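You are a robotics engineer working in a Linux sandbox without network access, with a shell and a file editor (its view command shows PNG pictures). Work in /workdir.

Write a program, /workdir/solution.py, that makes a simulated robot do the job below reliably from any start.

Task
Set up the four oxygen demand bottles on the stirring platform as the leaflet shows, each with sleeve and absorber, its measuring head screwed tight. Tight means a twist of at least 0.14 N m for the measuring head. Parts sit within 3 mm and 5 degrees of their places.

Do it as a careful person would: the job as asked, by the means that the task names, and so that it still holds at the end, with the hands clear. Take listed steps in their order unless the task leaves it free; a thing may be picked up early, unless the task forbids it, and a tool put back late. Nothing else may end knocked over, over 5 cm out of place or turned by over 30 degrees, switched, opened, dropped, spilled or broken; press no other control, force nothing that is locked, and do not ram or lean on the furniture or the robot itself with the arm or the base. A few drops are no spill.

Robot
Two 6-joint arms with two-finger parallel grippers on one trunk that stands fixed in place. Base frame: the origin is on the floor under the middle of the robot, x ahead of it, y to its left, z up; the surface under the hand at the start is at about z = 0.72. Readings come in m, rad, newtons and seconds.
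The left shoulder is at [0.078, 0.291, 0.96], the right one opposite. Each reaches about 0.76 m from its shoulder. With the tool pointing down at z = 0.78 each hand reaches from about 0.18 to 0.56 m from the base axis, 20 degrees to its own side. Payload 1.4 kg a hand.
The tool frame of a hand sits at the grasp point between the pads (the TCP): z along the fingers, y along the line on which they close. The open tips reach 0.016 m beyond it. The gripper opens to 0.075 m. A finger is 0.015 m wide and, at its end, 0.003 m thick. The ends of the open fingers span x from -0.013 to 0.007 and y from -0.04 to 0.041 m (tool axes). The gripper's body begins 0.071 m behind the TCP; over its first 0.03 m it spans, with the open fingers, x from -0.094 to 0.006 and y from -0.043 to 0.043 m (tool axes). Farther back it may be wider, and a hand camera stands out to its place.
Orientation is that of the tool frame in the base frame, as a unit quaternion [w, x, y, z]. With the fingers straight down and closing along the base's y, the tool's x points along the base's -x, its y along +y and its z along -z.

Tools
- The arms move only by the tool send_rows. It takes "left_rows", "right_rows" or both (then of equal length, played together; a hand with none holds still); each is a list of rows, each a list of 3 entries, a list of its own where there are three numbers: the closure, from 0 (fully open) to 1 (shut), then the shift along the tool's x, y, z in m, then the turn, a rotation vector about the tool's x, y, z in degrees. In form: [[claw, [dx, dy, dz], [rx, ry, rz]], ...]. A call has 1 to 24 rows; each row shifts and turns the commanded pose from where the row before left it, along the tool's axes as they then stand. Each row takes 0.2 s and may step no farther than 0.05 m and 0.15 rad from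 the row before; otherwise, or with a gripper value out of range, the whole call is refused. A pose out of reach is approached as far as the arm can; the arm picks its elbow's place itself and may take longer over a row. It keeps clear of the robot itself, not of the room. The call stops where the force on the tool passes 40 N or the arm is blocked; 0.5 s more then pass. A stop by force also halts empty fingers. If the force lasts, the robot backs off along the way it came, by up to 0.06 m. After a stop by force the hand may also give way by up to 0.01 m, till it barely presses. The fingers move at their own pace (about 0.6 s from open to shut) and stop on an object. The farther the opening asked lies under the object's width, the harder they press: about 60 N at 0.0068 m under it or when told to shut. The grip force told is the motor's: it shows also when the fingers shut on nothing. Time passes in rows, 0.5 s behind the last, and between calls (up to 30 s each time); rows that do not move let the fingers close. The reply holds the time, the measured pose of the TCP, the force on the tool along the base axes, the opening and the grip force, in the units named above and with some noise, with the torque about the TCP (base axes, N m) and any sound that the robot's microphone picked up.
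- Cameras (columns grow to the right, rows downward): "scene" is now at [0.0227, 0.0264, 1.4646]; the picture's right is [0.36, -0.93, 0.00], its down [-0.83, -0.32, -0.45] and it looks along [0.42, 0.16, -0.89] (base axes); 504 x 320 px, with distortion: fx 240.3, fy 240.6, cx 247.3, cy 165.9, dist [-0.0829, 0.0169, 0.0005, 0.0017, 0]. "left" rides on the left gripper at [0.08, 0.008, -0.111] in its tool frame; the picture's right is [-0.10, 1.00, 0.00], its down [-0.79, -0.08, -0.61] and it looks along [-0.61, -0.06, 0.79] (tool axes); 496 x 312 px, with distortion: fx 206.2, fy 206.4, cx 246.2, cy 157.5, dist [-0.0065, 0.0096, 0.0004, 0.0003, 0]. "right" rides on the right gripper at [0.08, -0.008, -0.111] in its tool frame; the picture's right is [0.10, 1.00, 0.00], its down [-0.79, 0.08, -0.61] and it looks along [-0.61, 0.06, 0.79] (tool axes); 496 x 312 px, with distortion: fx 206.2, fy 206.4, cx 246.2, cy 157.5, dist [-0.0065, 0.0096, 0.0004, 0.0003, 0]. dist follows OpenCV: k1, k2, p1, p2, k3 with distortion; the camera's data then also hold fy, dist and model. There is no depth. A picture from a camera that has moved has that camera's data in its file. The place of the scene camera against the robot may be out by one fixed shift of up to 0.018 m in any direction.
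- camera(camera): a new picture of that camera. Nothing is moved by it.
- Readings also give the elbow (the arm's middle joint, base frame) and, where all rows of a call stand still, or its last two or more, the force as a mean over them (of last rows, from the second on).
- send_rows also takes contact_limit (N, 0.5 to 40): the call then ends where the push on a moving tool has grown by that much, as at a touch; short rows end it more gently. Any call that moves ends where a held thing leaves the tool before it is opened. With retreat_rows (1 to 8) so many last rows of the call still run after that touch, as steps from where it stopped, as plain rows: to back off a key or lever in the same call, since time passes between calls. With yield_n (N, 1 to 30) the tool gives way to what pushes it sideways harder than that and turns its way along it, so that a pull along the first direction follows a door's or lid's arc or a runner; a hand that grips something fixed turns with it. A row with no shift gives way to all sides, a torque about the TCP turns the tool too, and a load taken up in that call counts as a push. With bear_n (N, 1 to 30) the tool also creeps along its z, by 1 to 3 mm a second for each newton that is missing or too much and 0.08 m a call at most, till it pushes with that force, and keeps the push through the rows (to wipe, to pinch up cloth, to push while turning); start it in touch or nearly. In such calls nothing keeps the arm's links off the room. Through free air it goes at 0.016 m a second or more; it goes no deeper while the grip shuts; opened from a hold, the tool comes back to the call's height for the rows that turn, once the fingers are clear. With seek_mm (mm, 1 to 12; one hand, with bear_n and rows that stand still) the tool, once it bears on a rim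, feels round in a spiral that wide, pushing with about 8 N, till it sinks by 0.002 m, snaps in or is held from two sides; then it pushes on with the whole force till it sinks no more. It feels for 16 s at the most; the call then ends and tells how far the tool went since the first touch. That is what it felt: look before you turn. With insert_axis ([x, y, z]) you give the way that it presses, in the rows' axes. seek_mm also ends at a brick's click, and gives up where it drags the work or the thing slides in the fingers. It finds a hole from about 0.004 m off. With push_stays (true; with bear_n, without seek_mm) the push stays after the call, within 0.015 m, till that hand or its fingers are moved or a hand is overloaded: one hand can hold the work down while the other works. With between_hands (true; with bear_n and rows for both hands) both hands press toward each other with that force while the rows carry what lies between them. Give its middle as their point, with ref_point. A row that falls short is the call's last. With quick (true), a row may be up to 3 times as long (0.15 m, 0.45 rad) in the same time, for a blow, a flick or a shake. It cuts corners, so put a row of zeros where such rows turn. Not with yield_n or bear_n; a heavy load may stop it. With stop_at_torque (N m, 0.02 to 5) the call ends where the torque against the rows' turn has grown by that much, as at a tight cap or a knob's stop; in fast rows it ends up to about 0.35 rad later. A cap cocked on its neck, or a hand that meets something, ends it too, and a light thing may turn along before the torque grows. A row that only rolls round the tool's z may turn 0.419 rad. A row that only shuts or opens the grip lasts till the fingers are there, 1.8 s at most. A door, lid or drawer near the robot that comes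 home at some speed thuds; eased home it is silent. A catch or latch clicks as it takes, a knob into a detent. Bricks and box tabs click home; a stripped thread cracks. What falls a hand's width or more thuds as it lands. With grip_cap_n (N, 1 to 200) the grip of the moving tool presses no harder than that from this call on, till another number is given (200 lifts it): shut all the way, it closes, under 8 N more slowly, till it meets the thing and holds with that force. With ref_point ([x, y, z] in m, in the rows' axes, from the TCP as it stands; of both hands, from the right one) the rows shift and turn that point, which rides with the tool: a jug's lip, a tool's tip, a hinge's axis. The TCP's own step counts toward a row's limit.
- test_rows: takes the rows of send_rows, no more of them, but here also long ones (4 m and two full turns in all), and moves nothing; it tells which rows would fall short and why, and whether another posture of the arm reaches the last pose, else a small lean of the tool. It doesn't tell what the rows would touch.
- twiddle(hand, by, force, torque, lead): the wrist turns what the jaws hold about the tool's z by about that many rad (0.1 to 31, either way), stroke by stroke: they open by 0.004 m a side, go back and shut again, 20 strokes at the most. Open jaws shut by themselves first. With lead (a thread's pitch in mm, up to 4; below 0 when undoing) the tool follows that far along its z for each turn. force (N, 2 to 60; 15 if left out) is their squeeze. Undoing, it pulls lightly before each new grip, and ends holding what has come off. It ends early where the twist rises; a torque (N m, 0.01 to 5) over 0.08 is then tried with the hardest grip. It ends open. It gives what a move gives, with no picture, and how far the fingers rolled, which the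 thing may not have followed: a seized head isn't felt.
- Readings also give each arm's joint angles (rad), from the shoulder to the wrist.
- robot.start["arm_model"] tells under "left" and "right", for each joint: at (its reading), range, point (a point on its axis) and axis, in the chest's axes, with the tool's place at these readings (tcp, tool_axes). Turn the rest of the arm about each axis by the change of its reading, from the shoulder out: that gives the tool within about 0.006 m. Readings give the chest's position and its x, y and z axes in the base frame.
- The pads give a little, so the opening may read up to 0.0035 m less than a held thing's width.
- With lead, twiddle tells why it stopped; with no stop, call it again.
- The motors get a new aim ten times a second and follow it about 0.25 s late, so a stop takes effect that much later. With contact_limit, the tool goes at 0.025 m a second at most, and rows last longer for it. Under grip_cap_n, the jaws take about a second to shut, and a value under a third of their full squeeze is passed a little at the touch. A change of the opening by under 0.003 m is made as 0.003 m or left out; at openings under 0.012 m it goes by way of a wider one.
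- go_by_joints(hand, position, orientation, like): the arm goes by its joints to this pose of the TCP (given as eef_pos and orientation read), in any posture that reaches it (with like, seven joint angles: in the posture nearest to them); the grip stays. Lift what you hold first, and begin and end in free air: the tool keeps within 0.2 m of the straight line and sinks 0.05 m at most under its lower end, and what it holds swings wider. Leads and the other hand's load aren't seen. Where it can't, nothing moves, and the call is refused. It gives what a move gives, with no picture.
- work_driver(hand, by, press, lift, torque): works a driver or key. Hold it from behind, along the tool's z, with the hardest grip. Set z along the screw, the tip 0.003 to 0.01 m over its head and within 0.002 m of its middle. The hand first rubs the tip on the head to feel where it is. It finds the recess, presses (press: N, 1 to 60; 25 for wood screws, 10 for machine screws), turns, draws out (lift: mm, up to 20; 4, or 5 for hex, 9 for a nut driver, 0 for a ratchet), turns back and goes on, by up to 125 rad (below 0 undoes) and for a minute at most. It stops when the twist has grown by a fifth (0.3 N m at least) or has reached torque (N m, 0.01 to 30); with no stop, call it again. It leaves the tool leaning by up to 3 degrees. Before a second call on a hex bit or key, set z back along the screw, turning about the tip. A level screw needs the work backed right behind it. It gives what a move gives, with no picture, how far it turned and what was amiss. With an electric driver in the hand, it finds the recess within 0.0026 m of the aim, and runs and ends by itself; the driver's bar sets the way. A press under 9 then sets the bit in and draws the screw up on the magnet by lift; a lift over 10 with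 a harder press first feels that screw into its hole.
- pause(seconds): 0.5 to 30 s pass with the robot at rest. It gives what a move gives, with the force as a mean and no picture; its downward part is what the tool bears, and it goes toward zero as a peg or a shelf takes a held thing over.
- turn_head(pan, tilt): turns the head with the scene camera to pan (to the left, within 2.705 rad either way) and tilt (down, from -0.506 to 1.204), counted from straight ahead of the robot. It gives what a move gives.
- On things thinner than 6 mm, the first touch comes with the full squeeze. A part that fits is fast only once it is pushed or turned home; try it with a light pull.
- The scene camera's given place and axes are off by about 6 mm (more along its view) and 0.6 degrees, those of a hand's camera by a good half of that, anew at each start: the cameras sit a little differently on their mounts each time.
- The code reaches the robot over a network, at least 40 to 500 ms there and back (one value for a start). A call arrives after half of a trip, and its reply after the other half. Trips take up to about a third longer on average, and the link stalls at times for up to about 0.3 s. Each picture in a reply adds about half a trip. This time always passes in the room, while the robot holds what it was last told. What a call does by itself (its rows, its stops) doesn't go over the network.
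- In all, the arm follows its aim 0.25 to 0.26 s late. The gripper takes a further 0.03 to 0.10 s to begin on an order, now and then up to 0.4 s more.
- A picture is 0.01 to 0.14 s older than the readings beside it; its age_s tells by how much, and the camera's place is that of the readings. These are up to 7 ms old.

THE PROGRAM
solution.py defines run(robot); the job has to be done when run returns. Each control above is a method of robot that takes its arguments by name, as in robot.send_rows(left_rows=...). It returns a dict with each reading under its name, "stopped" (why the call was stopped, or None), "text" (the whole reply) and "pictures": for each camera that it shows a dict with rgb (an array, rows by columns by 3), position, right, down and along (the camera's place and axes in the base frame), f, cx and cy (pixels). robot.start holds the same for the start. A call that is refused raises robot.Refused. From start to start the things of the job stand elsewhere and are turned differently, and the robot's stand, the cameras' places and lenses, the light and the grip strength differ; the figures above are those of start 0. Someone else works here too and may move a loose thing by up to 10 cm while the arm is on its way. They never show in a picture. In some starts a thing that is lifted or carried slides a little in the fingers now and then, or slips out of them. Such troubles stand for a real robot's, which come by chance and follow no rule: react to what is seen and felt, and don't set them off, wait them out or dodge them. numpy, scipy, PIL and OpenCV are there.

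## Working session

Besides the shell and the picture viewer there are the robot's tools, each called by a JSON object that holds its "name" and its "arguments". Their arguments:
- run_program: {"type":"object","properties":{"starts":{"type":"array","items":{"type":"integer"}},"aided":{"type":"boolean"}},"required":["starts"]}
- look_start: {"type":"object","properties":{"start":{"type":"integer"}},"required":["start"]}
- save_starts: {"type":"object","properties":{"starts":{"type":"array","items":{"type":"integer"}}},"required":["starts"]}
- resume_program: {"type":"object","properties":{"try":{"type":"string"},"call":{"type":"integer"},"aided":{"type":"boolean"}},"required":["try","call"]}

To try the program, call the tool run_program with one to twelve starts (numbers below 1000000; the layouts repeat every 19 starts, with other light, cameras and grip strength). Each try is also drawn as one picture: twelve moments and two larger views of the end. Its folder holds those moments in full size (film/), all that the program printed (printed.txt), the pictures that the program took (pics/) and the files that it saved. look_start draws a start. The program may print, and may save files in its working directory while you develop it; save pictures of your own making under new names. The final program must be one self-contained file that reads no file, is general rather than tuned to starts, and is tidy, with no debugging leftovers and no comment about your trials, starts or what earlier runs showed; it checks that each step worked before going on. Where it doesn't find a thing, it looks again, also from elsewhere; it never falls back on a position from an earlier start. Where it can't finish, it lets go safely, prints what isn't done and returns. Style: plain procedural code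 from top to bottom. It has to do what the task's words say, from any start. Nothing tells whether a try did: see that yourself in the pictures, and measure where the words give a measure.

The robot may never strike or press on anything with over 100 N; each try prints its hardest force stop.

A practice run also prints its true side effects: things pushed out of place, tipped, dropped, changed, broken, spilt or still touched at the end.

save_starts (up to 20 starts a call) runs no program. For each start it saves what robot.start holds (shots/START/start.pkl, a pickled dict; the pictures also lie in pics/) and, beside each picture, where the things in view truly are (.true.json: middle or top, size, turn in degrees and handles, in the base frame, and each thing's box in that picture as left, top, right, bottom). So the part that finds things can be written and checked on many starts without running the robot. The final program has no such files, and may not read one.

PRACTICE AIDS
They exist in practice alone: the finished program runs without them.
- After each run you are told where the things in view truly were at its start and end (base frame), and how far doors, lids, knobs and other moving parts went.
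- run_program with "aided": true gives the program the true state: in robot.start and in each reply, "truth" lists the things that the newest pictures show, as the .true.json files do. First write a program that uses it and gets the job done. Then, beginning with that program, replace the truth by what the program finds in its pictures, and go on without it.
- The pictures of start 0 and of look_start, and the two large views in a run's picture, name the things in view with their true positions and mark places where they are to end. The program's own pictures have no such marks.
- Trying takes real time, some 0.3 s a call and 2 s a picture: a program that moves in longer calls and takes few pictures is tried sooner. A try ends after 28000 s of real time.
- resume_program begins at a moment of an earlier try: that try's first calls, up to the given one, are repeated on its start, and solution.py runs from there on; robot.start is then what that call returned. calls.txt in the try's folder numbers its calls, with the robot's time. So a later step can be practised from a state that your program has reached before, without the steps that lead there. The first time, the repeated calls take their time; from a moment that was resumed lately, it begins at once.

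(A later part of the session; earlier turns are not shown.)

```bash
cd /workdir; cat src/a_head.py src/b_belief.py
```

```text
"""Set up four oxygen demand bottles on the stirring platform.

The parts are found in the pictures by colour and outline. One Kalman filter holds their places
together with the errors of the arms and cameras, and every picture refines it. Following the
leaflet, the bottles go into the rings, the sleeves into the necks and the absorbers into the
sleeves; then each head is run down its thread and tightened while the other hand holds the bottle.
"""
import itertools

import cv2
import numpy as np
from scipy.linalg import block_diag
from scipy.spatial.transform import Rotation

UP = np.array([0.0, 0.0, 1.0])
TABLE = 0.72
SIDE = {'left': 1.0, 'right': -1.0}
OTHER = {'left': 'right', 'right': 'left'}

# Every part is round. Profiles are (radius, height) in mm, from the foot up the outside.
PROFILE = {kind: np.array(points) / 1000 for kind, points in {
    'ring': [[29, 0], [35.1, 0], [35.1, 14], [30.7, 14], [29, 0]],
    'head': [[0, 0], [22.4, 0], [23.65, 1], [23.65, 17], [25.85, 17.1], [25.9, 49.8], [23, 54],
             [0, 54]],
    'sleeve': [[0, 0], [6.9, 0], [9.7, 4.5], [9.7, 34.1], [15.1, 34.1], [15.1, 37], [10.9, 37],
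               [10.9, 46], [7.8, 46], [6.5, 45], [6.5, 4], [0, 4]],
    'bottle': [[0, 0], [24.6, 0], [26.8, 1.9], [26.8, 82.4], [24.2, 91], [19.3, 99], [14.7, 104.5],
               [14.9, 112.5], [15.5, 113], [15.5, 122], [14.7, 125], [11.5, 125], [11.5, 100],
               [0, 100]],
    'absorber': [[0, 0], [5.93, 0], [5.93, 49.5], [5.5, 50], [0, 50]],
}.items()}
CREASES = {'ring': [1, 2, 3], 'head': [4], 'sleeve': [8], 'bottle': [11], 'absorber': []}
STRIPES = {'absorber': np.arange(0.008, 0.033, 0.004)}
SOFTNESS = {'ring': 0.0002, 'head': 0.0002, 'sleeve': 0.0002, 'bottle': 0.0005, 'absorber': 0.0001}
RADIUS = {kind: profile[:, 0].max() for kind, profile in PROFILE.items()}
HEIGHT = {kind: profile[:, 1].max() for kind, profile in PROFILE.items()}
LEVEL = {'ring': TABLE + 0.028, 'head': TABLE, 'sleeve': TABLE, 'bottle': TABLE,
         'absorber': TABLE + 0.007}

# How a part is held: the closure beforehand, the squeeze, the opening that it then reads, its
# weight, and how far above the grip the hand is clear of it.
GRIP = {kind: dict(zip(('claw', 'squeeze', 'width', 'weight', 'hover'), values)) for kind, values in {
    'bottle': (0.0, 40, 0.055, 2.5, 0.08), 'sleeve': (0.3, 5, 0.014, 0.0, 0.035),
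    'absorber': (0.5, 10, 0.011, 0.0, 0.035), 'head': (0.0, 40, 0.051, 0.6, 0.05)}.items()}

# What a part goes onto; the height of its foot over that thing's foot when it is clear of it, at
# its rim, to be let go and at rest; and how far from the middle it may be lowered.
FIT = {kind: dict(zip(('on', 'clear', 'rim', 'let go', 'rest', 'aside'), values)) for kind, values in {
    'bottle': ('ring', 0.014, 0.014, -0.002, 0.0, 0.0013),
    'sleeve': ('bottle', 0.125, 0.125, 0.09, 0.091, 0.0012),
    'absorber': ('sleeve', 0.046, 0.046, 0.011, 0.004, 0.0007),
    'head': ('bottle', 0.145, 0.128, 0.116, 0.119, 0.001)}.items()}
SCREWED_HEIGHT, THREAD_TURN, THREAD_LEAD = 0.111, 4 * np.pi, 0.004 / (2 * np.pi)

# The arms, in joint angles from the shoulder to the wrist.
LOWEST = np.array([-1.7, -1.4, 0.48, -1.47, 0.25, -1.95])
HIGHEST = np.array([2.0, 1.9, 2.85, 1.47, 2.9, 1.95])
STIFFNESS = np.array([80.0, 80.0, 80.0, 10.0, 10.0, 10.0])
FRICTION = np.radians([0.2, 0.55, 0.27, 0.2, 0.2, 0.2])
PLAY = np.radians([0.17, 0.08, 0.08, 0.12, 0.12, 0.12])
FULL_OPENING = 0.075

# A finger's outline as its camera sees it: x, distance outward from the pad, z (tool axes).
FINGER = np.array([[6.7, 18.4, -39.3], [6.7, 11.4, -22.3], [6.7, 7, -11.4], [6.7, 2.46, 14.9],
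                   [6.7, 0, 15.6], [-4.1, 0, 16.7], [-17.9, 0, 1.7], [-44.5, 0, -40.3]]) / 1000

# Balls that cover the hand: x, y, z, radius. Those of a finger count y from its pad.
FINGER_BALLS = np.array([
    [1, 1.5, 13, 3], [3, 3, 2, 4], [-9, 3, 2, 4], [2, 5, -11, 6], [-17, 5, -11, 6], [0, 8, -24, 8],
    [-24, 7, -24, 8], [-4, 11, -39, 11], [-20, 11, -39, 11], [-34, 11, -39, 11], [-6, 12, -56, 13],
    [-28, 12, -56, 13], [-50, 12, -58, 13], [-76, 12, -62, 12]]) / 1000
PALM_BALLS = np.array(
    [[x, y, -76, 13] for x in (-5, -31, -57, -83) for y in (-32, 0, 32)]
    + [[-44, 0, z, 31] for z in (-105, -135, -166, -190)]
    + [[-82, 0, -92, 18], [-90, 0, -166, 36], [-108, 0, -166, 34], [83, 0, -117, 17]]
    + [[x, 0, -120, 8] for x in (5, 25, 45, 62)]) / 1000

# Obstacles are upright rounded boxes: x, y, heading, half length, half width, rounding, top.
CHEST = [0.0, 0.0, 0.0, 0.155, 0.43, 0.0, 0.86]
BODY = [[0.0, 0.0, 0.0, 0.155, 0.43, 0.015, 0.875], [0.0, 0.0, 0.0, 0.0, 0.0, 0.07, 1.5],
        [0.06, 0.3, 0.0, 0.0, 0.0, 0.075, 1.02], [0.06, -0.3, 0.0, 0.0, 0.0, 0.075, 1.02]]

job = {}
belief = {}
arms = {}
things = []


# ---------------------------------------------------------------- geometry

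def rotation(vector):
    return cv2.Rodrigues(np.array(vector, float))[0]


def unit(vectors):
    return vectors / (np.linalg.norm(vectors, axis=-1, keepdims=True) + 1e-12)


def ramp(value, zero, one):
    return np.clip((value - zero) / (one - zero), 0, 1).astype(np.float32)


def heading(angle):
    return np.stack([np.cos(angle), np.sin(angle), np.zeros_like(angle)], -1)


def bearing(start, end):
    return np.arctan2(end[..., 1] - start[..., 1], end[..., 0] - start[..., 0])


def distance(a, b):
    return np.hypot(a[..., 0] - b[..., 0], a[..., 1] - b[..., 1])


def shoulder(hand):
    return np.array([0.06, 0.3 * SIDE[hand], 0.96])


def tool(azimuth, tilt):
    """Tool axes with a level closing line; the fingers lean from straight down toward azimuth."""
    azimuth, tilt = np.broadcast_arrays(azimuth, tilt)
    out, cos, sin = heading(azimuth), np.cos(tilt)[..., None], np.sin(tilt)[..., None]
    return np.stack([-out * cos - UP * sin, np.cross(UP, out), out * sin - UP * cos], -1)


def azimuth_and_tilt(axes):
    azimuth = np.arctan2(-axes[0, 1], axes[1, 1])
    return azimuth, np.arctan2(axes[:, 2] @ heading(azimuth), -axes[2, 2])


def forward(hand, q):
    """The TCP, the tool axes and the Jacobian at these joint angles."""
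    side = SIDE[hand]
    steps = [(0, 0, 0), (0.02, 0, 0), (0, 0, 0.264), (0.245, 0, 0.06), (0.074, 0, 0), (0, 0, 0)]
    hinges = np.array([(0, 0, -side), (0, 1, 0), (0, 1, 0), (0, 1, 0), (0, 0, side), (-side, 0, 0)])
    point, axes, pivots, spins = shoulder(hand), np.eye(3), [], []
    for step, hinge, angle in zip(steps, hinges, q - np.radians([0, 0, 90, 0, 90, 0])):
        point = point + axes @ step
        pivots.append(point)
        spins.append(axes @ hinge)
        axes = axes @ rotation(hinge * angle)
    axes = axes @ rotation([0, np.pi / 2, 0])
    point = point + axes @ [0.044, 0, 0.1663]
    return point, axes, np.hstack([np.cross(spins, point - np.array(pivots)), spins]).T


def inverse(hand, point, axes):
    """Joint angles with the elbow up, for one pose or arrays of poses; a far pose is drawn in."""
    wrist = point - 0.1663 * axes[..., 2] - 0.044 * axes[..., 0] - shoulder(hand)
    swing = np.arctan2(wrist[..., 1], wrist[..., 0])
    out, across = heading(swing), heading(swing + np.pi / 2)
    x, z = [((axes[..., k] * out).sum(-1), (axes[..., k] * across).sum(-1), axes[..., 2, k])
            for k in (0, 2)]
    pitch = np.arctan2(z[0], z[2]) % (2 * np.pi) - np.pi / 2
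    yaw, cos, sin = np.arcsin(np.clip(z[1], -1, 1)), np.cos(pitch), np.sin(pitch)
    roll = np.arctan2(np.cos(yaw) * x[1] + np.sin(yaw) * (sin * x[2] - cos * x[0]),
                      -sin * x[0] - cos * x[2])
    reach = np.hypot(wrist[..., 0], wrist[..., 1]) - 0.02 - 0.074 * cos
    rise = wrist[..., 2] + 0.074 * sin
    upper, fore, crank = 0.264, np.hypot(0.245, 0.06), np.arctan2(0.06, 0.245)
    bend = np.arccos(np.clip((reach ** 2 + rise ** 2 - upper ** 2 - fore ** 2) / (2 * upper * fore),
                             -1, np.cos(LOWEST[2] - crank)))
    lift = np.arctan2(reach, rise) - np.arctan2(fore * np.sin(bend), upper + fore * np.cos(bend))
    elbow = bend + crank
    return np.stack([-SIDE[hand] * swing, lift, elbow, pitch - lift - elbow + np.pi / 2,
                     np.pi / 2 + SIDE[hand] * yaw, -SIDE[hand] * roll], -1)


def joint_margin(q):
    return np.minimum(q - LOWEST, HIGHEST - q).min(-1)


def arm_balls(hand, point, axes, opening):
    """Centres and radii of the balls of the fingers, then of the palm, then of the forearm."""
    finger = FINGER_BALLS + [0, opening / 2, 0, 0]
    local = np.vstack([finger, finger * [1, -1, 1, 1], PALM_BALLS])
    q = inverse(hand, point, axes)
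    out, lift, fore = heading(-SIDE[hand] * q[..., 0]), q[..., 1:2], q[..., 1:2] + q[..., 2:3]
    elbow = shoulder(hand) + out * (0.02 + 0.264 * np.sin(lift)) + UP * 0.264 * np.cos(lift)
    root = elbow + 0.06 * (UP * np.sin(fore) - out * np.cos(fore))
    along = out * np.sin(fore) + UP * np.cos(fore)
    forearm = np.stack([elbow] + [root + along * d for d in (0.06, 0.12, 0.18, 0.245)], -2)
    centres = point[..., None, :] + local[:, :3] @ np.swapaxes(axes, -1, -2)
    return np.concatenate([centres, forearm], -2), np.r_[local[:, 3], .06, .045, .04, .04, .045]


def box_gap(centres, radii, boxes):
    """The least distance of each set of balls from the boxes."""
    x, y, angle, length, width, rounding, top = np.reshape(boxes, (-1, 7)).T
    dx, dy = centres[..., 0:1] - x, centres[..., 1:2] - y
    along = np.abs(dx * np.cos(angle) + dy * np.sin(angle)) - length
    across = np.abs(dy * np.cos(angle) - dx * np.sin(angle)) - width
    aside = np.hypot(np.maximum(along, 0), np.maximum(across, 0)) - rounding
    above = centres[..., 2:3] - top
    gap = np.hypot(np.maximum(aside, 0), np.maximum(above, 0))
    gap += np.minimum(np.maximum(aside, above), 0)
    return (gap.min(-1, initial=1.0) - radii).min(-1)


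def ball_gap(centres, radii, other_centres, other_radii):
    """The least distance of each set of balls from one other set."""
    squares = ((centres ** 2).sum(-1)[..., None] + (other_centres ** 2).sum(-1)
               - 2 * centres @ other_centres.T)
    return (np.sqrt(np.maximum(squares, 0)) - radii[:, None] - other_radii).min((-1, -2))


# ---------------------------------------------------------------- what the robot believes

def new_unknowns(mean, sigma):
    """Add numbers to the filter and return where they sit in it."""
    at = len(belief['mean']) + np.arange(len(mean))
    belief['mean'] = np.r_[belief['mean'], mean]
    belief['cov'] = block_diag(belief['cov'], np.diag(np.square(sigma)))
    return at


def loosen(at, sigma):
    belief['cov'][at, at] += np.square(sigma)


def restate(at, mean, sigma, slopes=None):
    """Replace some numbers; they follow the other unknowns by their slopes, give or take sigma."""
    slopes = np.zeros((len(at), len(belief['mean']))) if slopes is None else slopes
    link = slopes @ belief['cov']
    belief['mean'][at] = mean
    belief['cov'][at, :], belief['cov'][:, at] = link, link.T
    belief['cov'][np.ix_(at, at)] = link @ slopes.T + np.diag(np.square(sigma))


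def begin_belief():
    """An arm's errors are 6 joint offsets, 6 that change as it moves, and shifts of tool and base."""
    belief.update(mean=np.zeros(0), cov=np.zeros((0, 0)))
    belief['scene'] = new_unknowns(np.zeros(6), [0.008] * 3 + [0.01] * 3)
    for hand in SIDE:
        sigma = np.r_[np.radians([0.5, 0.5, 0.5, 3, 3, 3]), PLAY, [0.003] * 3, 0.005, 0.005, 0.003]
        arms[hand] = {'at': new_unknowns(np.zeros(18), sigma), 'claw': 0.0, 'load': 0.0,
                      'borne': 0.0, 'bias': np.zeros(6), 'parked': False}


def take_readings(reply):
    """Store the arms' readings; the farther an arm has moved, the less is known of its play."""
    for hand, arm in arms.items():
        q = np.delete(reply[hand + '_joint angles'], 2)
        point, _, jacobian = forward(hand, q)
        lever = jacobian[:3]
        q += lever.T @ np.linalg.solve(lever @ lever.T + 0.01 * np.eye(3),
                                       reply[hand + '_eef_pos'] - point)
        moved = np.maximum(np.abs(q - arm.get('q', q)) - 0.001, 0)
        kept = np.exp(-moved.sum() - moved / [0.01, 0.3, 0.3, 0.3, 0.3, 0.3])
        at = arm['at'][6:12]
        belief['mean'][at] *= kept
        belief['cov'][at, :] *= kept[:, None]
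        belief['cov'][:, at] *= kept
        loosen(at, PLAY * np.sqrt(1 - kept ** 2))
        arm.update(q=q, opening=reply[hand + '_opening'], squeeze=reply[hand + '_grasp_force'],
                   twist=reply[hand + '_wrist_torque'][2])


def sag(hand, q, weight):
    """By how much the joints' aim must lead for the hand to carry this weight."""
    return forward(hand, q)[2][2] * weight / STIFFNESS if weight else np.zeros(6)


def joint_errors(hand):
    """True joint angles less those read, with the bending under the load."""
    arm = arms[hand]
    errors = belief['mean'][arm['at']]
    return errors[:6] + errors[6:12] - 0.18 * sag(hand, arm['q'], arm['borne'])


def true_pose(hand, q):
    """The true TCP, tool axes and Jacobian at these readings."""
    point, axes, jacobian = forward(hand, q + joint_errors(hand))
    errors = belief['mean'][arms[hand]['at']]
    return point + axes @ errors[12:15] + errors[15:], axes, jacobian


def hand_frame(hand):
    """The true TCP and tool axes, and how they shift and turn with each unknown of the filter."""
    point, axes, jacobian = true_pose(hand, arms[hand]['q'])
    slopes = np.zeros((6, len(belief['mean'])))
    slopes[:, arms[hand]['at']] = np.hstack([jacobian, jacobian, np.eye(6, 3) @ axes, np.eye(6, 3)])
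    return point, axes, slopes


def joints_for(hand, point, axes):
    """The readings at which the hand truly has this pose."""
    errors = belief['mean'][arms[hand]['at']]
    return inverse(hand, point - axes @ errors[12:15] - errors[15:], axes) - joint_errors(hand)


def carried(slopes, lever):
    """The slopes of a frame, taken at a point that rides with it."""
    return np.vstack([slopes[:3] + np.cross(slopes[3:].T, lever).T, slopes[3:]])


def thing_frame(thing):
    """A thing's foot, its axes and their slopes; a held thing's numbers count from the hand."""
    x = belief['mean'][thing['at']]
    if thing['hand']:
        point, axes, slopes = hand_frame(thing['hand'])
        axes = axes @ arms[thing['hand']]['grip']
    else:
        point, axes, slopes = np.zeros(3), np.eye(3), np.zeros((6, len(belief['mean'])))
    slopes = carried(slopes, axes @ x[:3])
    slopes[:3, thing['at'][:3]] = axes
    slopes[3:, thing['at'][3:]] = axes[:, :2]
    return point + axes @ x[:3], axes @ rotation([x[3], x[4], 0]), slopes


def looseness(thing):
    """The covariance by which a thing may shift: on its base, or sliding and pitching in the grip."""
    if not thing['hand']:
        return np.diag([0.003, 0.003, 0.0005, 0, 0]) ** 2
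    x, _, z = belief['mean'][thing['at'][:3]]
    pitch = 0.04 * np.array([z, 0, -x, 0, 1])
    return np.diag([0.0015, 0.0002, 0.002, 0.003, 0]) ** 2 + np.outer(pitch, pitch)


def unsettle(thing, share=1.0):
    belief['cov'][np.ix_(thing['at'], thing['at'])] += share ** 2 * looseness(thing)


def foot(thing):
    return thing_frame(thing)[0] if thing['hand'] else belief['mean'][thing['at'][:3]]


def every(kind):
    return [thing for thing in things if thing['kind'] == kind]


def loose(kind):
    return [thing for thing in every(kind) if not thing['on'] and not thing['hand']]


def held(hand):
    return next((thing for thing in things if thing['hand'] == hand), None)
```

```bash
cd /workdir; cat src/c_vision.py
```

```text
# ---------------------------------------------------------------- pictures

def picture_axes(picture):
    left, _, right = np.linalg.svd(np.array([picture['right'], picture['down'], picture['along']]).T)
    return left @ right


def camera_frame(view):
    """The true place and axes of the camera at a fresh or kept view, and their slopes."""
    if 'at' in view:
        errors = belief['mean'][view['at']]
        return (view['pose'][0] + errors[:3], rotation(errors[3:]) @ view['pose'][1],
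                np.eye(len(belief['mean']))[view['at']])
    point, axes, slopes = hand_frame(view['camera'])
    place, turn = arms[view['camera']]['mount']
    return point + axes @ place, axes @ turn, carried(slopes, axes @ place)


def keep(view):
    """Let the filter go on refining the pose from which a hand's picture was taken."""
    at = new_unknowns(np.zeros(6), np.zeros(6))
    eye, axes, slopes = camera_frame(view)
    restate(at, np.zeros(6), np.zeros(6), slopes)
    view.update(at=at, pose=(eye, axes))
    return view


def project(view, points):
    """Pixels of points that are given in the camera's own axes."""
    depth = np.maximum(points[..., 2], 1e-3)
    x, y = points[..., 0] / depth, points[..., 1] / depth
    k1, k2, p1, p2, k3 = view['dist']
    r2 = np.minimum(x * x + y * y, 3.0)
    gain = 1 + r2 * (k1 + r2 * (k2 + r2 * k3))
    u = view['f'] * (x * gain + 2 * p1 * x * y + p2 * (r2 + 2 * x * x)) + view['cx']
    v = view['fy'] * (y * gain + p1 * (r2 + 2 * y * y) + 2 * p2 * x * y) + view['cy']
    return np.clip(np.stack([u, v], -1), -3000, 3000)


def pixels(view, points):
    return project(view, (points - view['eye']) @ view['axes'])


def sample(image, uv):
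    """The image between its pixels; zero outside it."""
    flat = uv.reshape(-1, 2).astype(np.float32)
    padded = np.pad(flat, ((0, 256 - len(flat) % 256), (0, 0))).reshape(-1, 256, 2)
    values = cv2.remap(image, padded, None, cv2.INTER_LINEAR)
    return values.reshape(padded.size // 2, -1)[:len(flat)].reshape(uv.shape[:-1] + image.shape[2:])


def blank_out(mask, uv):
    cv2.fillConvexPoly(mask, cv2.convexHull(np.round(uv).reshape(-1, 2).astype(np.int32)), 0)


def free_of_fingers(view):
    """A mask of the pixels in which a camera isn't looking at its own hand."""
    mask = np.ones(view['rgb'].shape[:2], np.float32)
    if view['camera'] in SIDE:
        place, axes = arms[view['camera']]['mount']
        pad = np.array([0, arms[view['camera']]['opening'] / 2, 0])
        finger = np.vstack([[[-0.06, 0.025, -0.085], [0.0067, 0.025, -0.075],
                             [0.0067, 0.025, -0.052]], FINGER, [[-0.07, 0, -0.075]]]) + pad
        rail = np.array([[0.007, 0.058, -0.062], [0.007, -0.058, -0.062], [0, -0.058, -0.13],
                         [0, 0.058, -0.13]])
        for shape in (finger, finger * [1, -1, 1], rail):
            uv = project(view, (shape - place) @ axes)
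            cv2.fillPoly(mask, [np.round(uv).astype(np.int32)], 0)
    mask[:3] = mask[-3:] = mask[:, :3] = mask[:, -3:] = 0
    return cv2.erode(mask, np.ones((5, 5)))


def colour_maps(view):
    """For each kind, how much each pixel looks like it, counted from the grey of the bench."""
    logs = np.log(cv2.GaussianBlur(view['rgb'], (0, 0), 0.7) + 4)
    light, red = logs.mean(2), logs[..., 0] - logs[..., 1]
    grey = (view['free'] > 0) & (light >= np.percentile(light[view['free'] > 0], 35))
    red -= np.median(red[grey])
    small = np.uint8(np.clip(light[::4, ::4] * 45, 0, 255))
    around = cv2.resize(cv2.medianBlur(small, 21), light.shape[::-1]) / np.float32(45)
    thin = light - cv2.morphologyEx(light, cv2.MORPH_OPEN, np.ones((15, 15)))
    teal = ramp(red, -0.1, -0.3)
    dark = ramp(light - np.median(light[grey]), -0.15, -0.5)
    return {'ring': (ramp(thin, 0.1, 0.35) - teal + 1) / 2,
            'card': ramp(light - np.median(light[grey]), 0.0, 0.2),
            'head': ramp(light - around, 0.03, 0.25) * (1 - teal),
            'sleeve': ramp(red, 0.4, 0.75), 'bottle': ramp(red, 0.05, 0.22) * dark,
            'absorber': ramp(light - around, 0.0, 0.2) * ramp(thin, 0.05, 0.25) * (1 - teal)}


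def new_view(camera, picture):
    view = dict(picture, camera=camera, rgb=picture['rgb'].astype(np.float32), fits={})
    if camera == 'scene':
        view.update(at=belief['scene'], pose=(view['position'], picture_axes(view)))
    view['free'] = free_of_fingers(view)
    view['maps'] = colour_maps(view)
    view['eye'], view['axes'], _ = camera_frame(view)
    return view


def find_edges(view, uv, normals, is_stripe, reach):
    """Offset and strength of the colour edge or dark stripe nearest each pixel along its normal."""
    steps = np.arange(-reach - 2, reach + 2.1, 0.5)
    line = uv[:, None] + steps[:, None] * normals[:, None]
    tangents = normals[:, None, ::-1] * [0.8, -0.8]
    colours = sum(sample(view['rgb'], line + k * tangents) for k in (-1, 0, 1)) / 3
    change = colours[:, 3:-1] - colours[:, 1:-3]
    change = np.linalg.norm(change[:, :-2] + 2 * change[:, 1:-1] + change[:, 2:], axis=-1) / 4
    dip = (np.minimum(colours[:, :-6], colours[:, 6:]) + colours[:, :-6] + colours[:, 6:]) / 3
    change[is_stripe] = np.maximum(dip - colours[:, 3:-3], 0).sum(-1)[is_stripe] * 0.6
    before, peak, after, steps = change[:, :-2], change[:, 1:-1], change[:, 2:], steps[4:-4]
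    merit = ((peak >= before) & (peak > after)) * np.sqrt(peak) * np.exp(-(steps / reach) ** 2 / 2)
    best = np.arange(len(uv)), merit.argmax(1)
    bow = np.minimum(before - 2 * peak + after, -1e-6)[best]
    offsets = steps[best[1]] + np.clip(0.25 * (before - after)[best] / bow, -0.5, 0.5)
    return offsets, peak[best] * (merit[best] > 0)


def fit_edges(view, shape, slopes, prior, x, blur=0.5):
    """Refine the numbers x, which move a shape's pixels by their slopes, till these lie on edges."""
    across = np.einsum('ni,nik->nk', shape['normals'], slopes)
    for reach in blur + np.array([2.5, 1.5, 1.0]):
        offsets, strength = find_edges(view, shape['uv'] + slopes @ x, shape['normals'],
                                       shape['stripe'], round(2 * reach) / 2)
        found = offsets + across @ x
        for _ in range(3):
            support = ramp(strength, 2, 12) / (1 + ((found - across @ x) / (0.4 * reach)) ** 2)
            weights = support / blur ** 2 * min(1, 40 / len(support))
            information, pull = across.T @ (across * weights[:, None]), across.T @ (weights * found)
            x = np.linalg.solve(information + np.linalg.inv(prior), pull)
    return x, information, pull, support.mean()


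def locate_mount(hand, views):
    """Find from the outline of the open fingers where the hand's camera truly sits."""
    place, axes = arms[hand]['mount']
    spots = np.r_[np.linspace(0.1, 2.95, 36), 3.5, np.linspace(4.3, 6.6, 24)]
    edge = np.stack([np.interp(spots, range(len(FINGER)), c) for c in FINGER.T], 1)
    edge[:, 1] += arms[hand]['opening'] / 2
    run_on = edge + 1e-4 * unit(np.diff(FINGER, axis=0))[spots.astype(int)]
    edge, run_on = [np.vstack([points, points * [1, -1, 1]]) - place for points in (edge, run_on)]
    normals = unit(project(views[0], run_on @ axes) - project(views[0], edge @ axes))[:, ::-1]
    normals *= np.repeat([[-1, 1], [1, -1]], len(spots), 0)
    shifts = np.array(list(itertools.product(np.arange(-0.012, 0.0121, 0.0015), repeat=3)))
    tried = project(views[0], (edge - shifts[:, None]) @ axes)
    contrast = 0
    for view in views:
        light = cv2.GaussianBlur(np.log(view['rgb'].mean(2) + 20), (0, 0), 1)
        step = sample(light, tried + 2 * normals) - sample(light, tried - 2 * normals)
        contrast += np.clip(step, -0.5, 0.5).mean(1)
    shift = shifts[contrast.argmax()]
    uv = project(views[0], (edge - shift) @ axes)
    slopes = np.stack([project(views[0], (edge - shift - d) @ axes) - uv
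                       for d in 1e-5 * np.eye(3)], -1) / 1e-5
    shape = {'uv': uv, 'normals': normals, 'stripe': np.zeros(len(uv), bool)}
    fits = [fit_edges(view, shape, slopes, 0.002 ** 2 * np.eye(3), np.zeros(3)) for view in views]
    shift = shift + np.linalg.solve(sum(fit[1] for fit in fits), sum(fit[2] for fit in fits))
    arms[hand]['mount'] = place + shift, axes


# ---------------------------------------------------------------- outlines

def behind(profile, points, eye):
    """Which points a round body hides from the eye; all are given in the body's own axes."""
    start, run = profile[:-1], np.diff(profile, axis=0)
    nr, nz = run[:, 1], -run[:, 0]
    plane = nr * start[:, 0] + nz * start[:, 1]
    rays = eye - points
    e, f = plane - nz * points[:, 2:], -nz * rays[:, 2:]
    a = nr ** 2 * (rays[:, :2] ** 2).sum(1, keepdims=True) - f * f
    b = nr ** 2 * (rays[:, :2] * points[:, :2]).sum(1, keepdims=True) - e * f
    c = nr ** 2 * (points[:, :2] ** 2).sum(1, keepdims=True) - e * e
    root = np.sqrt(np.maximum(b * b - a * c, 0)) * (nr != 0)
    t = (np.stack([root, -root]) - b) / np.where(a == 0, 1e-30, a)
    r = np.hypot(points[:, :1] + t * rays[:, :1], points[:, 1:2] + t * rays[:, 1:2])
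    z = points[:, 2:] + t * rays[:, 2:]
    share = ((r - start[:, 0]) * run[:, 0] + (z - start[:, 1]) * run[:, 1]) / (run ** 2).sum(1)
    met = np.abs(nr * r + nz * z - plane) < 1e-5 * np.hypot(nr, nz)
    return (met & (t > 1e-4) & (t < 1) & (share >= 0) & (share <= 1)).any((0, 2))


def contour(kind, eye, spacing):
    """Points, tangents and normals along a round body's flanks (0), rims (1) and stripes (2)."""
    profile = PROFILE[kind]
    run = np.diff(profile, axis=0)
    facing = unit(run[:, ::-1] * [1, -1])
    away, toward = np.hypot(eye[0], eye[1]), np.arctan2(eye[1], eye[0])
    rows = []
    for i, (r, z) in enumerate(profile[:-1]):
        cos = (r - facing[i, 1] * (eye[2] - z) / max(facing[i, 0], 1e-6)) / away
        if facing[i, 0] > 0.05 and abs(cos) < 1:
            count = max(1, round(np.hypot(*run[i]) * away / np.hypot(away, eye[2] - z) / spacing))
            rows += [[*(profile[i] + run[i] * (k + 0.5) / count), sign * np.arccos(cos), *facing[i], 0]
                     for k in range(count) for sign in (-1, 1)]
        if i and r:
            angles = np.linspace(0, 2 * np.pi, max(12, int(2 * np.pi * r / spacing)), endpoint=False)
            below, above = [(away * np.cos(angles) - r) * n[0] + (eye[2] - z) * n[1] > 0
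                            for n in facing[i - 1:i + 1]]
            convex = run[i - 1] @ facing[i] > 0
            shown = (below != above) & convex | below & above & (i in CREASES[kind])
            normal = unit(facing[i - 1] + facing[i])
            rows += [[r, z, angle, *normal, 1] for angle in angles[shown]]
    rows += [[RADIUS[kind], z, angle, 1, 0, 2] for z in STRIPES.get(kind, []) for angle in (-0.6, 0, 0.6)
             if spacing < 0.0033 * away / np.hypot(away, eye[2] - z)]
    r, z, angle, nr, nz, style = np.array(rows).T[..., None]
    out = heading(toward + angle[:, 0])
    points, normals = out * r + UP * z, out * nr + UP * nz
    tangents = np.where(style, np.cross(UP, out), UP * nr - out * nz)
    seen = ~behind(profile, points + 1e-4 * normals, eye)
    return points[seen], tangents[seen], normals[seen], style[seen, 0] == 2


def body_frame(thing):
    """Foot and axes of a thing as it looks; a held sleeve is squeezed flat."""
    place, axes, _ = thing_frame(thing)
    if thing['hand'] and thing['kind'] == 'sleeve':
        axes = axes * [1, np.clip(arms[thing['hand']]['opening'] / 0.0218, 0.4, 1), 1]
    return place, axes


def hidden_by_robot(view, points):
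    """Which points lie behind the robot's chest or behind an arm other than the camera's own."""
    eye = view['eye']
    rays = points - eye
    share = (CHEST[6] - eye[2]) / np.minimum(rays[..., 2], -1e-6)
    level = eye + rays * share[..., None]
    hidden = (share > 0) & (share < 1) & (np.abs(level[..., :2]) < CHEST[3:5]).all(-1)
    for centres, radii in view['balls']:
        along = unit(rays) @ (centres - eye).T
        aside = ((centres - eye) ** 2).sum(1) - along ** 2
        nearer = (along > 0) & (along < np.linalg.norm(rays, axis=-1, keepdims=True) + radii)
        hidden |= (nearer & (aside < (radii + 0.002) ** 2)).any(-1)
    return hidden


def outline(view, thing, spacing=2.5):
    """The part of a thing's outline that should show in the view: points, pixels, their normals."""
    place, axes = body_frame(thing)
    kind, eye = thing['kind'], view['eye']
    middle = (place + UP * HEIGHT[kind] / 2 - eye) @ view['axes']
    if middle[2] < 0.04 or np.abs(middle[:2]).max() > 1.5 * middle[2]:
        return None
    scale = view['f'] / middle[2]
    *vectors, stripe = contour(kind, np.linalg.solve(axes, eye - place), spacing / scale)
    points, tangents, normals = vectors[0] @ axes.T + place, vectors[1] @ axes.T, vectors[2] @ axes.T
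    uv = pixels(view, points)
    across = unit(pixels(view, points + 1e-4 * tangents) - uv)[:, ::-1] * [1, -1]
    across[((pixels(view, points + 1e-4 * normals) - uv) * across).sum(1) < 0] *= -1
    seen = (sample(view['free'], uv) > 0.99) & ~hidden_by_robot(view, points)
    if kind == 'absorber' and not thing['hand']:
        seen &= points[:, 2] > TABLE + 0.028
    for other, (origin, frame) in view['bodies']:
        aside = np.cross(unit(place - eye), origin - eye)
        if other is not thing and np.linalg.norm(aside) < 0.16:
            local = (np.vstack([points, eye]) - origin) @ np.linalg.inv(frame).T
            seen &= ~behind(PROFILE[other['kind']] * [1.02, 1], local[:-1], local[-1])
    if seen.sum() < 8:
        return None
    return {'kind': kind, 'points': points[seen], 'uv': uv[seen], 'normals': across[seen],
            'stripe': stripe[seen], 'share': seen.mean(), 'scale': scale}


def align(view):
    """While a camera's pose is still vague, first bring all outlines onto their colours at once."""
    eye, axes, slopes = camera_frame(view)
    spread = slopes @ belief['cov'] @ slopes.T + np.diag([0.002 ** 2] * 3 + [0] * 3)
    if np.trace(spread[3:, 3:]) < 0.02 ** 2:
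        return
    shapes = list(filter(None, (outline(view, thing, 6) for thing in things)))
    best = np.zeros((40, 6))
    for blur, scatter, count in ((3, 1.1, 80), (2.5, 0.25, 25), (2, 0.12, 20), (1.5, 0.06, 20)):
        tried = np.repeat(best, count, 0)
        tried += scatter * job['random'].multivariate_normal(np.zeros(6), spread, len(tried))
        turned = Rotation.from_rotvec(tried[:, 3:]).as_matrix() @ axes
        merit = -0.05 * (tried @ np.linalg.inv(spread) * tried).sum(1)
        for shape in shapes:
            colour = cv2.GaussianBlur(view['maps'][shape['kind']], (0, 0), blur)
            uv = project(view, (shape['points'] - eye - tried[:, None, :3]) @ turned)
            step = shape['normals'] * blur * (0.8 if shape['kind'] in ('ring', 'absorber') else 1.5)
            contrast = sample(colour, uv - step) - sample(colour, uv + step)
            merit += (contrast * sample(view['free'], uv + step)).sum(1) / np.sqrt(len(step))
        best = tried[np.argsort(-merit)[:40]]
    belief['mean'] += belief['cov'] @ slopes.T @ np.linalg.solve(spread, best[0])


def colour_contrast(view, shape, uv):
    """How much more the inside of an outline at these pixels has its kind's colour than the outside."""
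    step = shape['normals'] * max(1.3, 8 * SOFTNESS[shape['kind']] * shape['scale'])
    colour = view['maps'][shape['kind']]
    return (sample(colour, uv - step) - sample(colour, uv + step)).mean(-1)


def border_merit(view, shape, uv):
    """How well an outline, put at each of several sets of pixels, lies on edges and on its colour."""
    inner, middle, outer = [sample(view['rgb'], uv + k * shape['normals']) for k in (-1.3, 0, 1.3)]
    dip = np.maximum(np.minimum(inner, outer) - middle, 0).sum(-1) * 2
    edge = np.where(shape['stripe'], dip, np.linalg.norm(inner - outer, axis=-1))
    merit = (edge / (edge + 30) * sample(view['free'], uv + 1.3 * shape['normals'])).mean(-1)
    white = shape['kind'] in ('head', 'absorber')
    return merit + 0.6 * ramp(shape['scale'] * white, 800, 500) * colour_contrast(view, shape, uv)


def best_start(view, shape, flow, spread):
    """The change of pose, within the spread, at which an outline fits best."""
    root = np.linalg.cholesky(spread)
    _, sizes, modes = np.linalg.svd((flow @ root).reshape(-1, 6) / np.sqrt(len(flow)), False)
    counts = np.minimum(3 * sizes[:3] + [1, 1, 0], [22, 22, 6]).astype(int)
    tried = np.array(list(itertools.product(*[range(-n, n + 1) for n in counts]))) / sizes[:3]
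    tried = tried[(tried ** 2).sum(1) < 16]
    starts, some = tried @ modes[:3] @ root.T, slice(None, None, len(flow) // 70 + 1)
    merit = border_merit(view, dict(shape, normals=shape['normals'][some], stripe=shape['stripe'][some]),
                         shape['uv'][some] + np.einsum('nik,sk->sni', flow[some], starts))
    return starts[np.argmax(merit - 0.012 * (tried ** 2).sum(1))]


def fit_score(view, shape, uv, support):
    return support + np.clip(colour_contrast(view, shape, uv), 0, 0.2)


def measure(view, thing):
    """Fit a thing's outline in the view and update the filter; return how well the outline fits."""
    view['eye'], view['axes'], camera_slopes = camera_frame(view)
    shape = outline(view, thing)
    if not shape:
        return None
    points, uv = shape['points'], shape['uv']
    place, _, slopes = thing_frame(thing)
    slopes = slopes - carried(camera_slopes, place - view['eye'])
    spread = slopes @ belief['cov'] @ slopes.T
    wide = spread + slopes[:, thing['at']] @ looseness(thing) @ slopes[:, thing['at']].T + 1e-10 * np.eye(6)
    moves = [np.broadcast_to(axis, points.shape) for axis in np.eye(3)]
    moves += [np.cross(axis, points - place) for axis in np.eye(3)]
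    flow = np.stack([pixels(view, points + 1e-5 * move) - uv for move in moves], -1) / 1e-5

    # Besides the pose, the whole outline may be a little shifted, swollen or skewed.
    blur = 0.3 + shape['scale'] * SOFTNESS[thing['kind']]
    flaws = np.dstack([np.broadcast_to(np.eye(2), (len(uv), 2, 2)),
                       shape['normals'] * ~shape['stripe'][:, None],
                       np.kron((uv - uv.mean(0))[:, None], np.eye(2))])
    flaw_cov = np.diag([0.15 + blur / 3] * 2 + [blur] + [0.004] * 4) ** 2
    start = np.r_[best_start(view, shape, flow, wide), np.zeros(7)]
    x, information, pull, support = fit_edges(view, shape, np.dstack([flow, flaws]),
                                              block_diag(wide, flaw_cov), start, max(blur, 0.5))
    mix = information[:6, 6:] @ np.linalg.inv(information[6:, 6:] + np.linalg.inv(flaw_cov))
    information, pull = information[:6, :6] - mix @ information[6:, :6], pull[:6] - mix @ pull[6:]

    gain = np.linalg.inv(np.eye(6) + information @ spread)
    surprise = pull @ x[:6] - pull @ spread @ gain @ pull
    fit = dict(shape, uv=uv + flow @ x[:6], surprise=surprise)
    fit['score'] = fit_score(view, shape, fit['uv'], support)
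    fit['seen'] = fit['score'] > 0.62 and (surprise < 16 or fit['score'] > 0.7 and shape['share'] > 0.5)
    if fit['seen'] and surprise >= 16:
        unsettle(thing)
        gain = np.linalg.inv(np.eye(6) + information @ wide)
    if fit['seen']:
        link = belief['cov'] @ slopes.T
        belief['mean'] += link @ gain @ pull
        belief['cov'] -= link @ gain @ information @ link.T
        belief['cov'] = (belief['cov'] + belief['cov'].T) / 2
    return fit


def digest(view):
    """Update the filter with all that a fresh view shows: first what stands, then what is held."""
    before = belief['mean'].copy(), belief['cov'].copy()
    view['balls'] = [arm_balls(hand, *hand_frame(hand)[:2], arms[hand]['opening'])
                     for hand in SIDE if hand != view['camera']]
    view['bodies'] = [(thing, body_frame(thing)) for thing in things]
    align(view)
    for thing in sorted(things, key=lambda t: (bool(t['hand']), list(PROFILE).index(t['kind']))):
        view['fits'][id(thing)] = measure(view, thing)
    seen = [fit['seen'] for fit in view['fits'].values() if fit]
    view['trusted'] = sum(seen) >= 0.4 * len(seen)
    if not view['trusted']:
        belief['mean'], belief['cov'] = before
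    for thing in things if view['trusted'] else []:
        fit = view['fits'][id(thing)]
        if fit and fit['seen']:
            thing['missed'] = 0
        elif fit and fit['share'] > 0.6 and len(fit['uv']) > 20:
            thing['missed'] += 1
    view['eye'], view['axes'], _ = camera_frame(view)
    return view


def photograph(camera):
    return new_view(camera, job['robot'].camera(camera=camera)['pictures'][camera])


def look(camera):
    return digest(photograph(camera))


def shows(view, thing):
    fit = view['fits'].get(id(thing))
    return bool(view['trusted'] and fit and fit['seen'])


def shown(marks, cameras):
    """Look with each of the cameras; whether any of these things shows in any picture."""
    views = [look(camera) for camera in cameras]
    return any(shows(view, thing) for view in views for thing in marks)


# ---------------------------------------------------------------- finding things

def stencil(kind):
    """Spots (toward the eye, sideways, up) that show a standing thing, and spots just beside it."""
    radius, height = RADIUS[kind], HEIGHT[kind]
    circle = heading(np.arange(12) * np.pi / 6)
    if kind == 'ring':
        return circle * 0.033 + UP * height, np.vstack([circle * 0.014, circle[3::6] * 0.044])
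    if kind == 'absorber':
        return circle[::3] * 0.002 + UP * 0.048, circle[2:11] * [0.018, 0.012, 0] + UP * 0.048
    levels = np.linspace(0.55 if kind == 'head' else 0.15, 0.9, 4) * height
    widths = {'bottle': [0.017, 0.017, 0.017, 0.007], 'sleeve': [0.005, 0.005, 0.007, 0.008],
              'head': [0.018] * 4}[kind]
    inside = [[w * (k == 0), k * w, z] for z, w in zip(levels, widths) for k in (-1, 0, 1)]
    outside = [[0, k * (radius + 0.007), z] for z in levels for k in (-1, 1)]
    outside += [[sign * (radius + 0.01), k * radius / 2, z] for k in (-1, 1)
                for sign, z in ((1, 0), (-1, height))]
    return np.array(inside), np.array(outside)


def unexplained(view):
    """A mask of the pixels that show neither the robot's own hand nor a thing already known."""
    mask = view['free'].copy()
    circle = heading(np.arange(12) * np.pi / 6)
    for thing in things:
        place, profile = foot(thing), PROFILE[thing['kind']]
        if (place - view['eye']) @ view['axes'][:, 2] > 0.05:
            rims = circle[:, None] * (profile[:, :1] + 0.002) + UP * profile[:, 1:]
            blank_out(mask, pixels(view, place + rims))
    return mask


def likeness(views, kind, places):
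    """How much the views together look as if a thing of this kind stood at each place."""
    sums = np.zeros((2, 2, len(places)))
    for view in views:
        toward = heading(bearing(places, view['eye']))[:, None]
        mask = unexplained(view) * 1.0
        usable = ~hidden_by_robot(view, places + UP * HEIGHT[kind] / 2)
        for spots, total in zip(stencil(kind), sums):
            uv = pixels(view, places[:, None] + toward * spots[:, :1]
                        + np.cross(UP, toward) * spots[:, 1:2] + UP * spots[:, 2:])
            weights = sample(mask, uv) * usable[:, None]
            total += [(weights * sample(view['maps'][kind], uv)).mean(1), weights.mean(1)]
    inside = sums[0, 0] / (sums[0, 1] + 0.15)
    outside = (sums[1, 0] + 0.1) / (sums[1, 1] + 0.15)
    return inside - outside


def add_thing(kind, place):
    """Enter a new thing; its place is as far out as the scene camera's pose is."""
    at = new_unknowns(np.zeros(5), np.zeros(5))
    eye, _, slopes = camera_frame(job['overview'])
    ray = place - eye
    slopes = (np.eye(5, 3) - np.outer(np.r_[ray, 0, 0], UP) / ray[2]) @ carried(slopes, ray)[:3]
    restate(at, np.r_[place, 0, 0], [0.005, 0.005, 0.0002, 0.001, 0.001], slopes)
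    things.append({'kind': kind, 'at': at, 'hand': None, 'on': None, 'missed': 0})
    return things[-1]


def forget(thing):
    """Strike a thing off the map, and whatever sits on it."""
    for other in [other for other in things if other['on'] is thing]:
        forget(other)
    things[:] = [other for other in things if other is not thing]


def confirmed(views, thing):
    """Whether most of the views that have a newly found thing in sight show its outline."""
    scores = []
    for view in views:
        shape = outline(view, thing)
        if shape and shape['share'] > 0.5:
            shifts = np.broadcast_to(np.eye(2), (len(shape['uv']), 2, 2))
            shift, _, _, support = fit_edges(view, shape, shifts, 2 * np.eye(2), np.zeros(2))
            scores.append(fit_score(view, shape, shape['uv'] + shift, support))
    job.setdefault('scores', []).append((thing['kind'], foot(thing).copy(), scores))
    return np.median(scores or [0]) > 0.58


def detect(views, kind, least):
    """Add the best candidates for the things of this kind that are still missing."""
    for view in views:
        view['eye'], view['axes'], _ = camera_frame(view)
    step = 0.0025 if kind == 'absorber' else 0.005
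    x, y = np.meshgrid(np.arange(0.08, 0.86, step), np.arange(-0.6, 0.85, step))
    places = np.stack([x.ravel(), y.ravel(), np.full(x.size, LEVEL[kind])], 1)
    places = places[np.minimum(*[distance(places, shoulder(hand)) for hand in SIDE]) < 0.79]
    hint = sum(sample(cv2.dilate(view['maps'][kind] * view['free'], np.ones((21, 21))),
                      pixels(view, places + UP * HEIGHT[kind] * 0.8)) for view in views)
    places = places[hint > 0.6]
    for _ in range(20):
        places = places[box_gap(places[:, None], 0.8 * RADIUS[kind], obstacles((), False)) > 0]
        if len(every(kind)) == 4 or not len(places):
            return
        merit = likeness(views, kind, places)
        places, merit = places[merit > least / 2], merit[merit > least / 2]
        if kind == 'absorber':
            rivals = np.vstack([places] + [foot(thing) for thing in loose(kind)])
            in_row = np.abs(distance(places[:, None], rivals) - 0.042) < 0.003
            merit = (2 * merit + (in_row * np.r_[merit, [0.8] * len(loose(kind))]).max(1, initial=0)) / 3
        if merit.max(initial=0) < least:
            return
        doubt = sum(0.1 * (distance(places, place) < 0.02) for place, *_ in job['failed'][kind])
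        thing = add_thing(kind, places[np.argmax(merit - doubt)])
        near = distance(places, foot(thing)) < 2.2 * RADIUS[kind]
        moves = places[near] - foot(thing)
        shapes = [(view, outline(view, thing)) for view in views]
        borders = [border_merit(view, shape, pixels(view, shape['points'] + moves[:, None]))
                   for view, shape in shapes if shape]
        merit = merit[near] + 2 * sum(borders) / max(len(borders), 1)
        belief['mean'][thing['at'][:3]] += moves[merit.argmax()]
        if not confirmed(views, thing):
            places = places[~near | (distance(places, foot(thing)) > 0.03)]
            forget(thing)


def platform():
    """The middle of the row of rings and its heading, which points to the robot's left."""
    places = np.array([foot(ring) for ring in every('ring')])
    along = np.linalg.svd(places - places.mean(0))[2][0]
    return places.mean(0), np.arctan2(along[1], along[0]) % np.pi


def find_leaflet(view):
    """The upright leaflet behind the platform, as boxes that the hands must keep out of."""
    middle, angle = platform()
    grid = np.meshgrid(np.arange(0.06, 0.45, 0.008), np.arange(-0.3, 0.3, 0.012),
                       np.arange(-0.45, 0.46, 0.075))
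    back, side, turn = [values.ravel() for values in grid]
    places = (middle * [1, 1, 0] + UP * TABLE + np.outer(back, heading(angle - np.pi / 2))
              + np.outer(side, heading(angle)))
    along, away = heading(angle + turn)[:, None], heading(angle + turn - np.pi / 2)[:, None]
    paper = cv2.morphologyEx(view['maps']['card'], cv2.MORPH_CLOSE, np.ones((5, 5)))
    row, rise = np.linspace(-0.195, 0.195, 9), (0.012, 0.04, 0.08)
    on = [(s, 0.012) for s in row] + [(s, z) for s in row[::8] for z in rise]
    off = [(s, -0.012) for s in row] + [(s * 1.15, z) for s in row[::8] for z in rise]
    merit = 0
    for sign, spots in ((1, on), (-1, off)):
        s, z = np.array(spots).T[..., None]
        points = places[:, None] + along * s + (UP + 0.3 * away) * z
        merit += sign * sample(paper, pixels(view, points)).mean(1)
    best = merit.argmax()
    if merit[best] < 0.3:
        return []
    return [[*(places[best] + away[best, 0] * (0.1 + lean))[:2], angle + turn[best], 0.21, 0.1, 0.0,
             TABLE + top] for lean, top in ((0.0, 0.1), (0.025, 0.19), (0.05, 0.28))]


def posts(kind, place):
    if kind == 'bottle':
        steps = [(0.028, 0.09), (0.022, 0.1), (0.016, 0.125)]
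    else:
        steps = [(RADIUS[kind], HEIGHT[kind])]
    return [[place[0], place[1], 0, 0, 0, radius, place[2] + top] for radius, top in steps]


def obstacles(clear_at=(), with_robot=True):
    """Boxes for the leaflet, the platform, the robot's body and what stands, but for some places."""
    boxes = job['leaflet'] + (BODY if with_robot else [])
    if len(every('ring')) == 4:
        middle, angle = platform()
        boxes = boxes + [[middle[0], middle[1], angle, 0.185, 0.055, 0.0, LEVEL['ring']]]
    for thing in things:
        if not thing['hand'] and all(distance(foot(thing), place) > 0.02 for place in clear_at):
            boxes = boxes + posts(thing['kind'], foot(thing))
    return boxes
```

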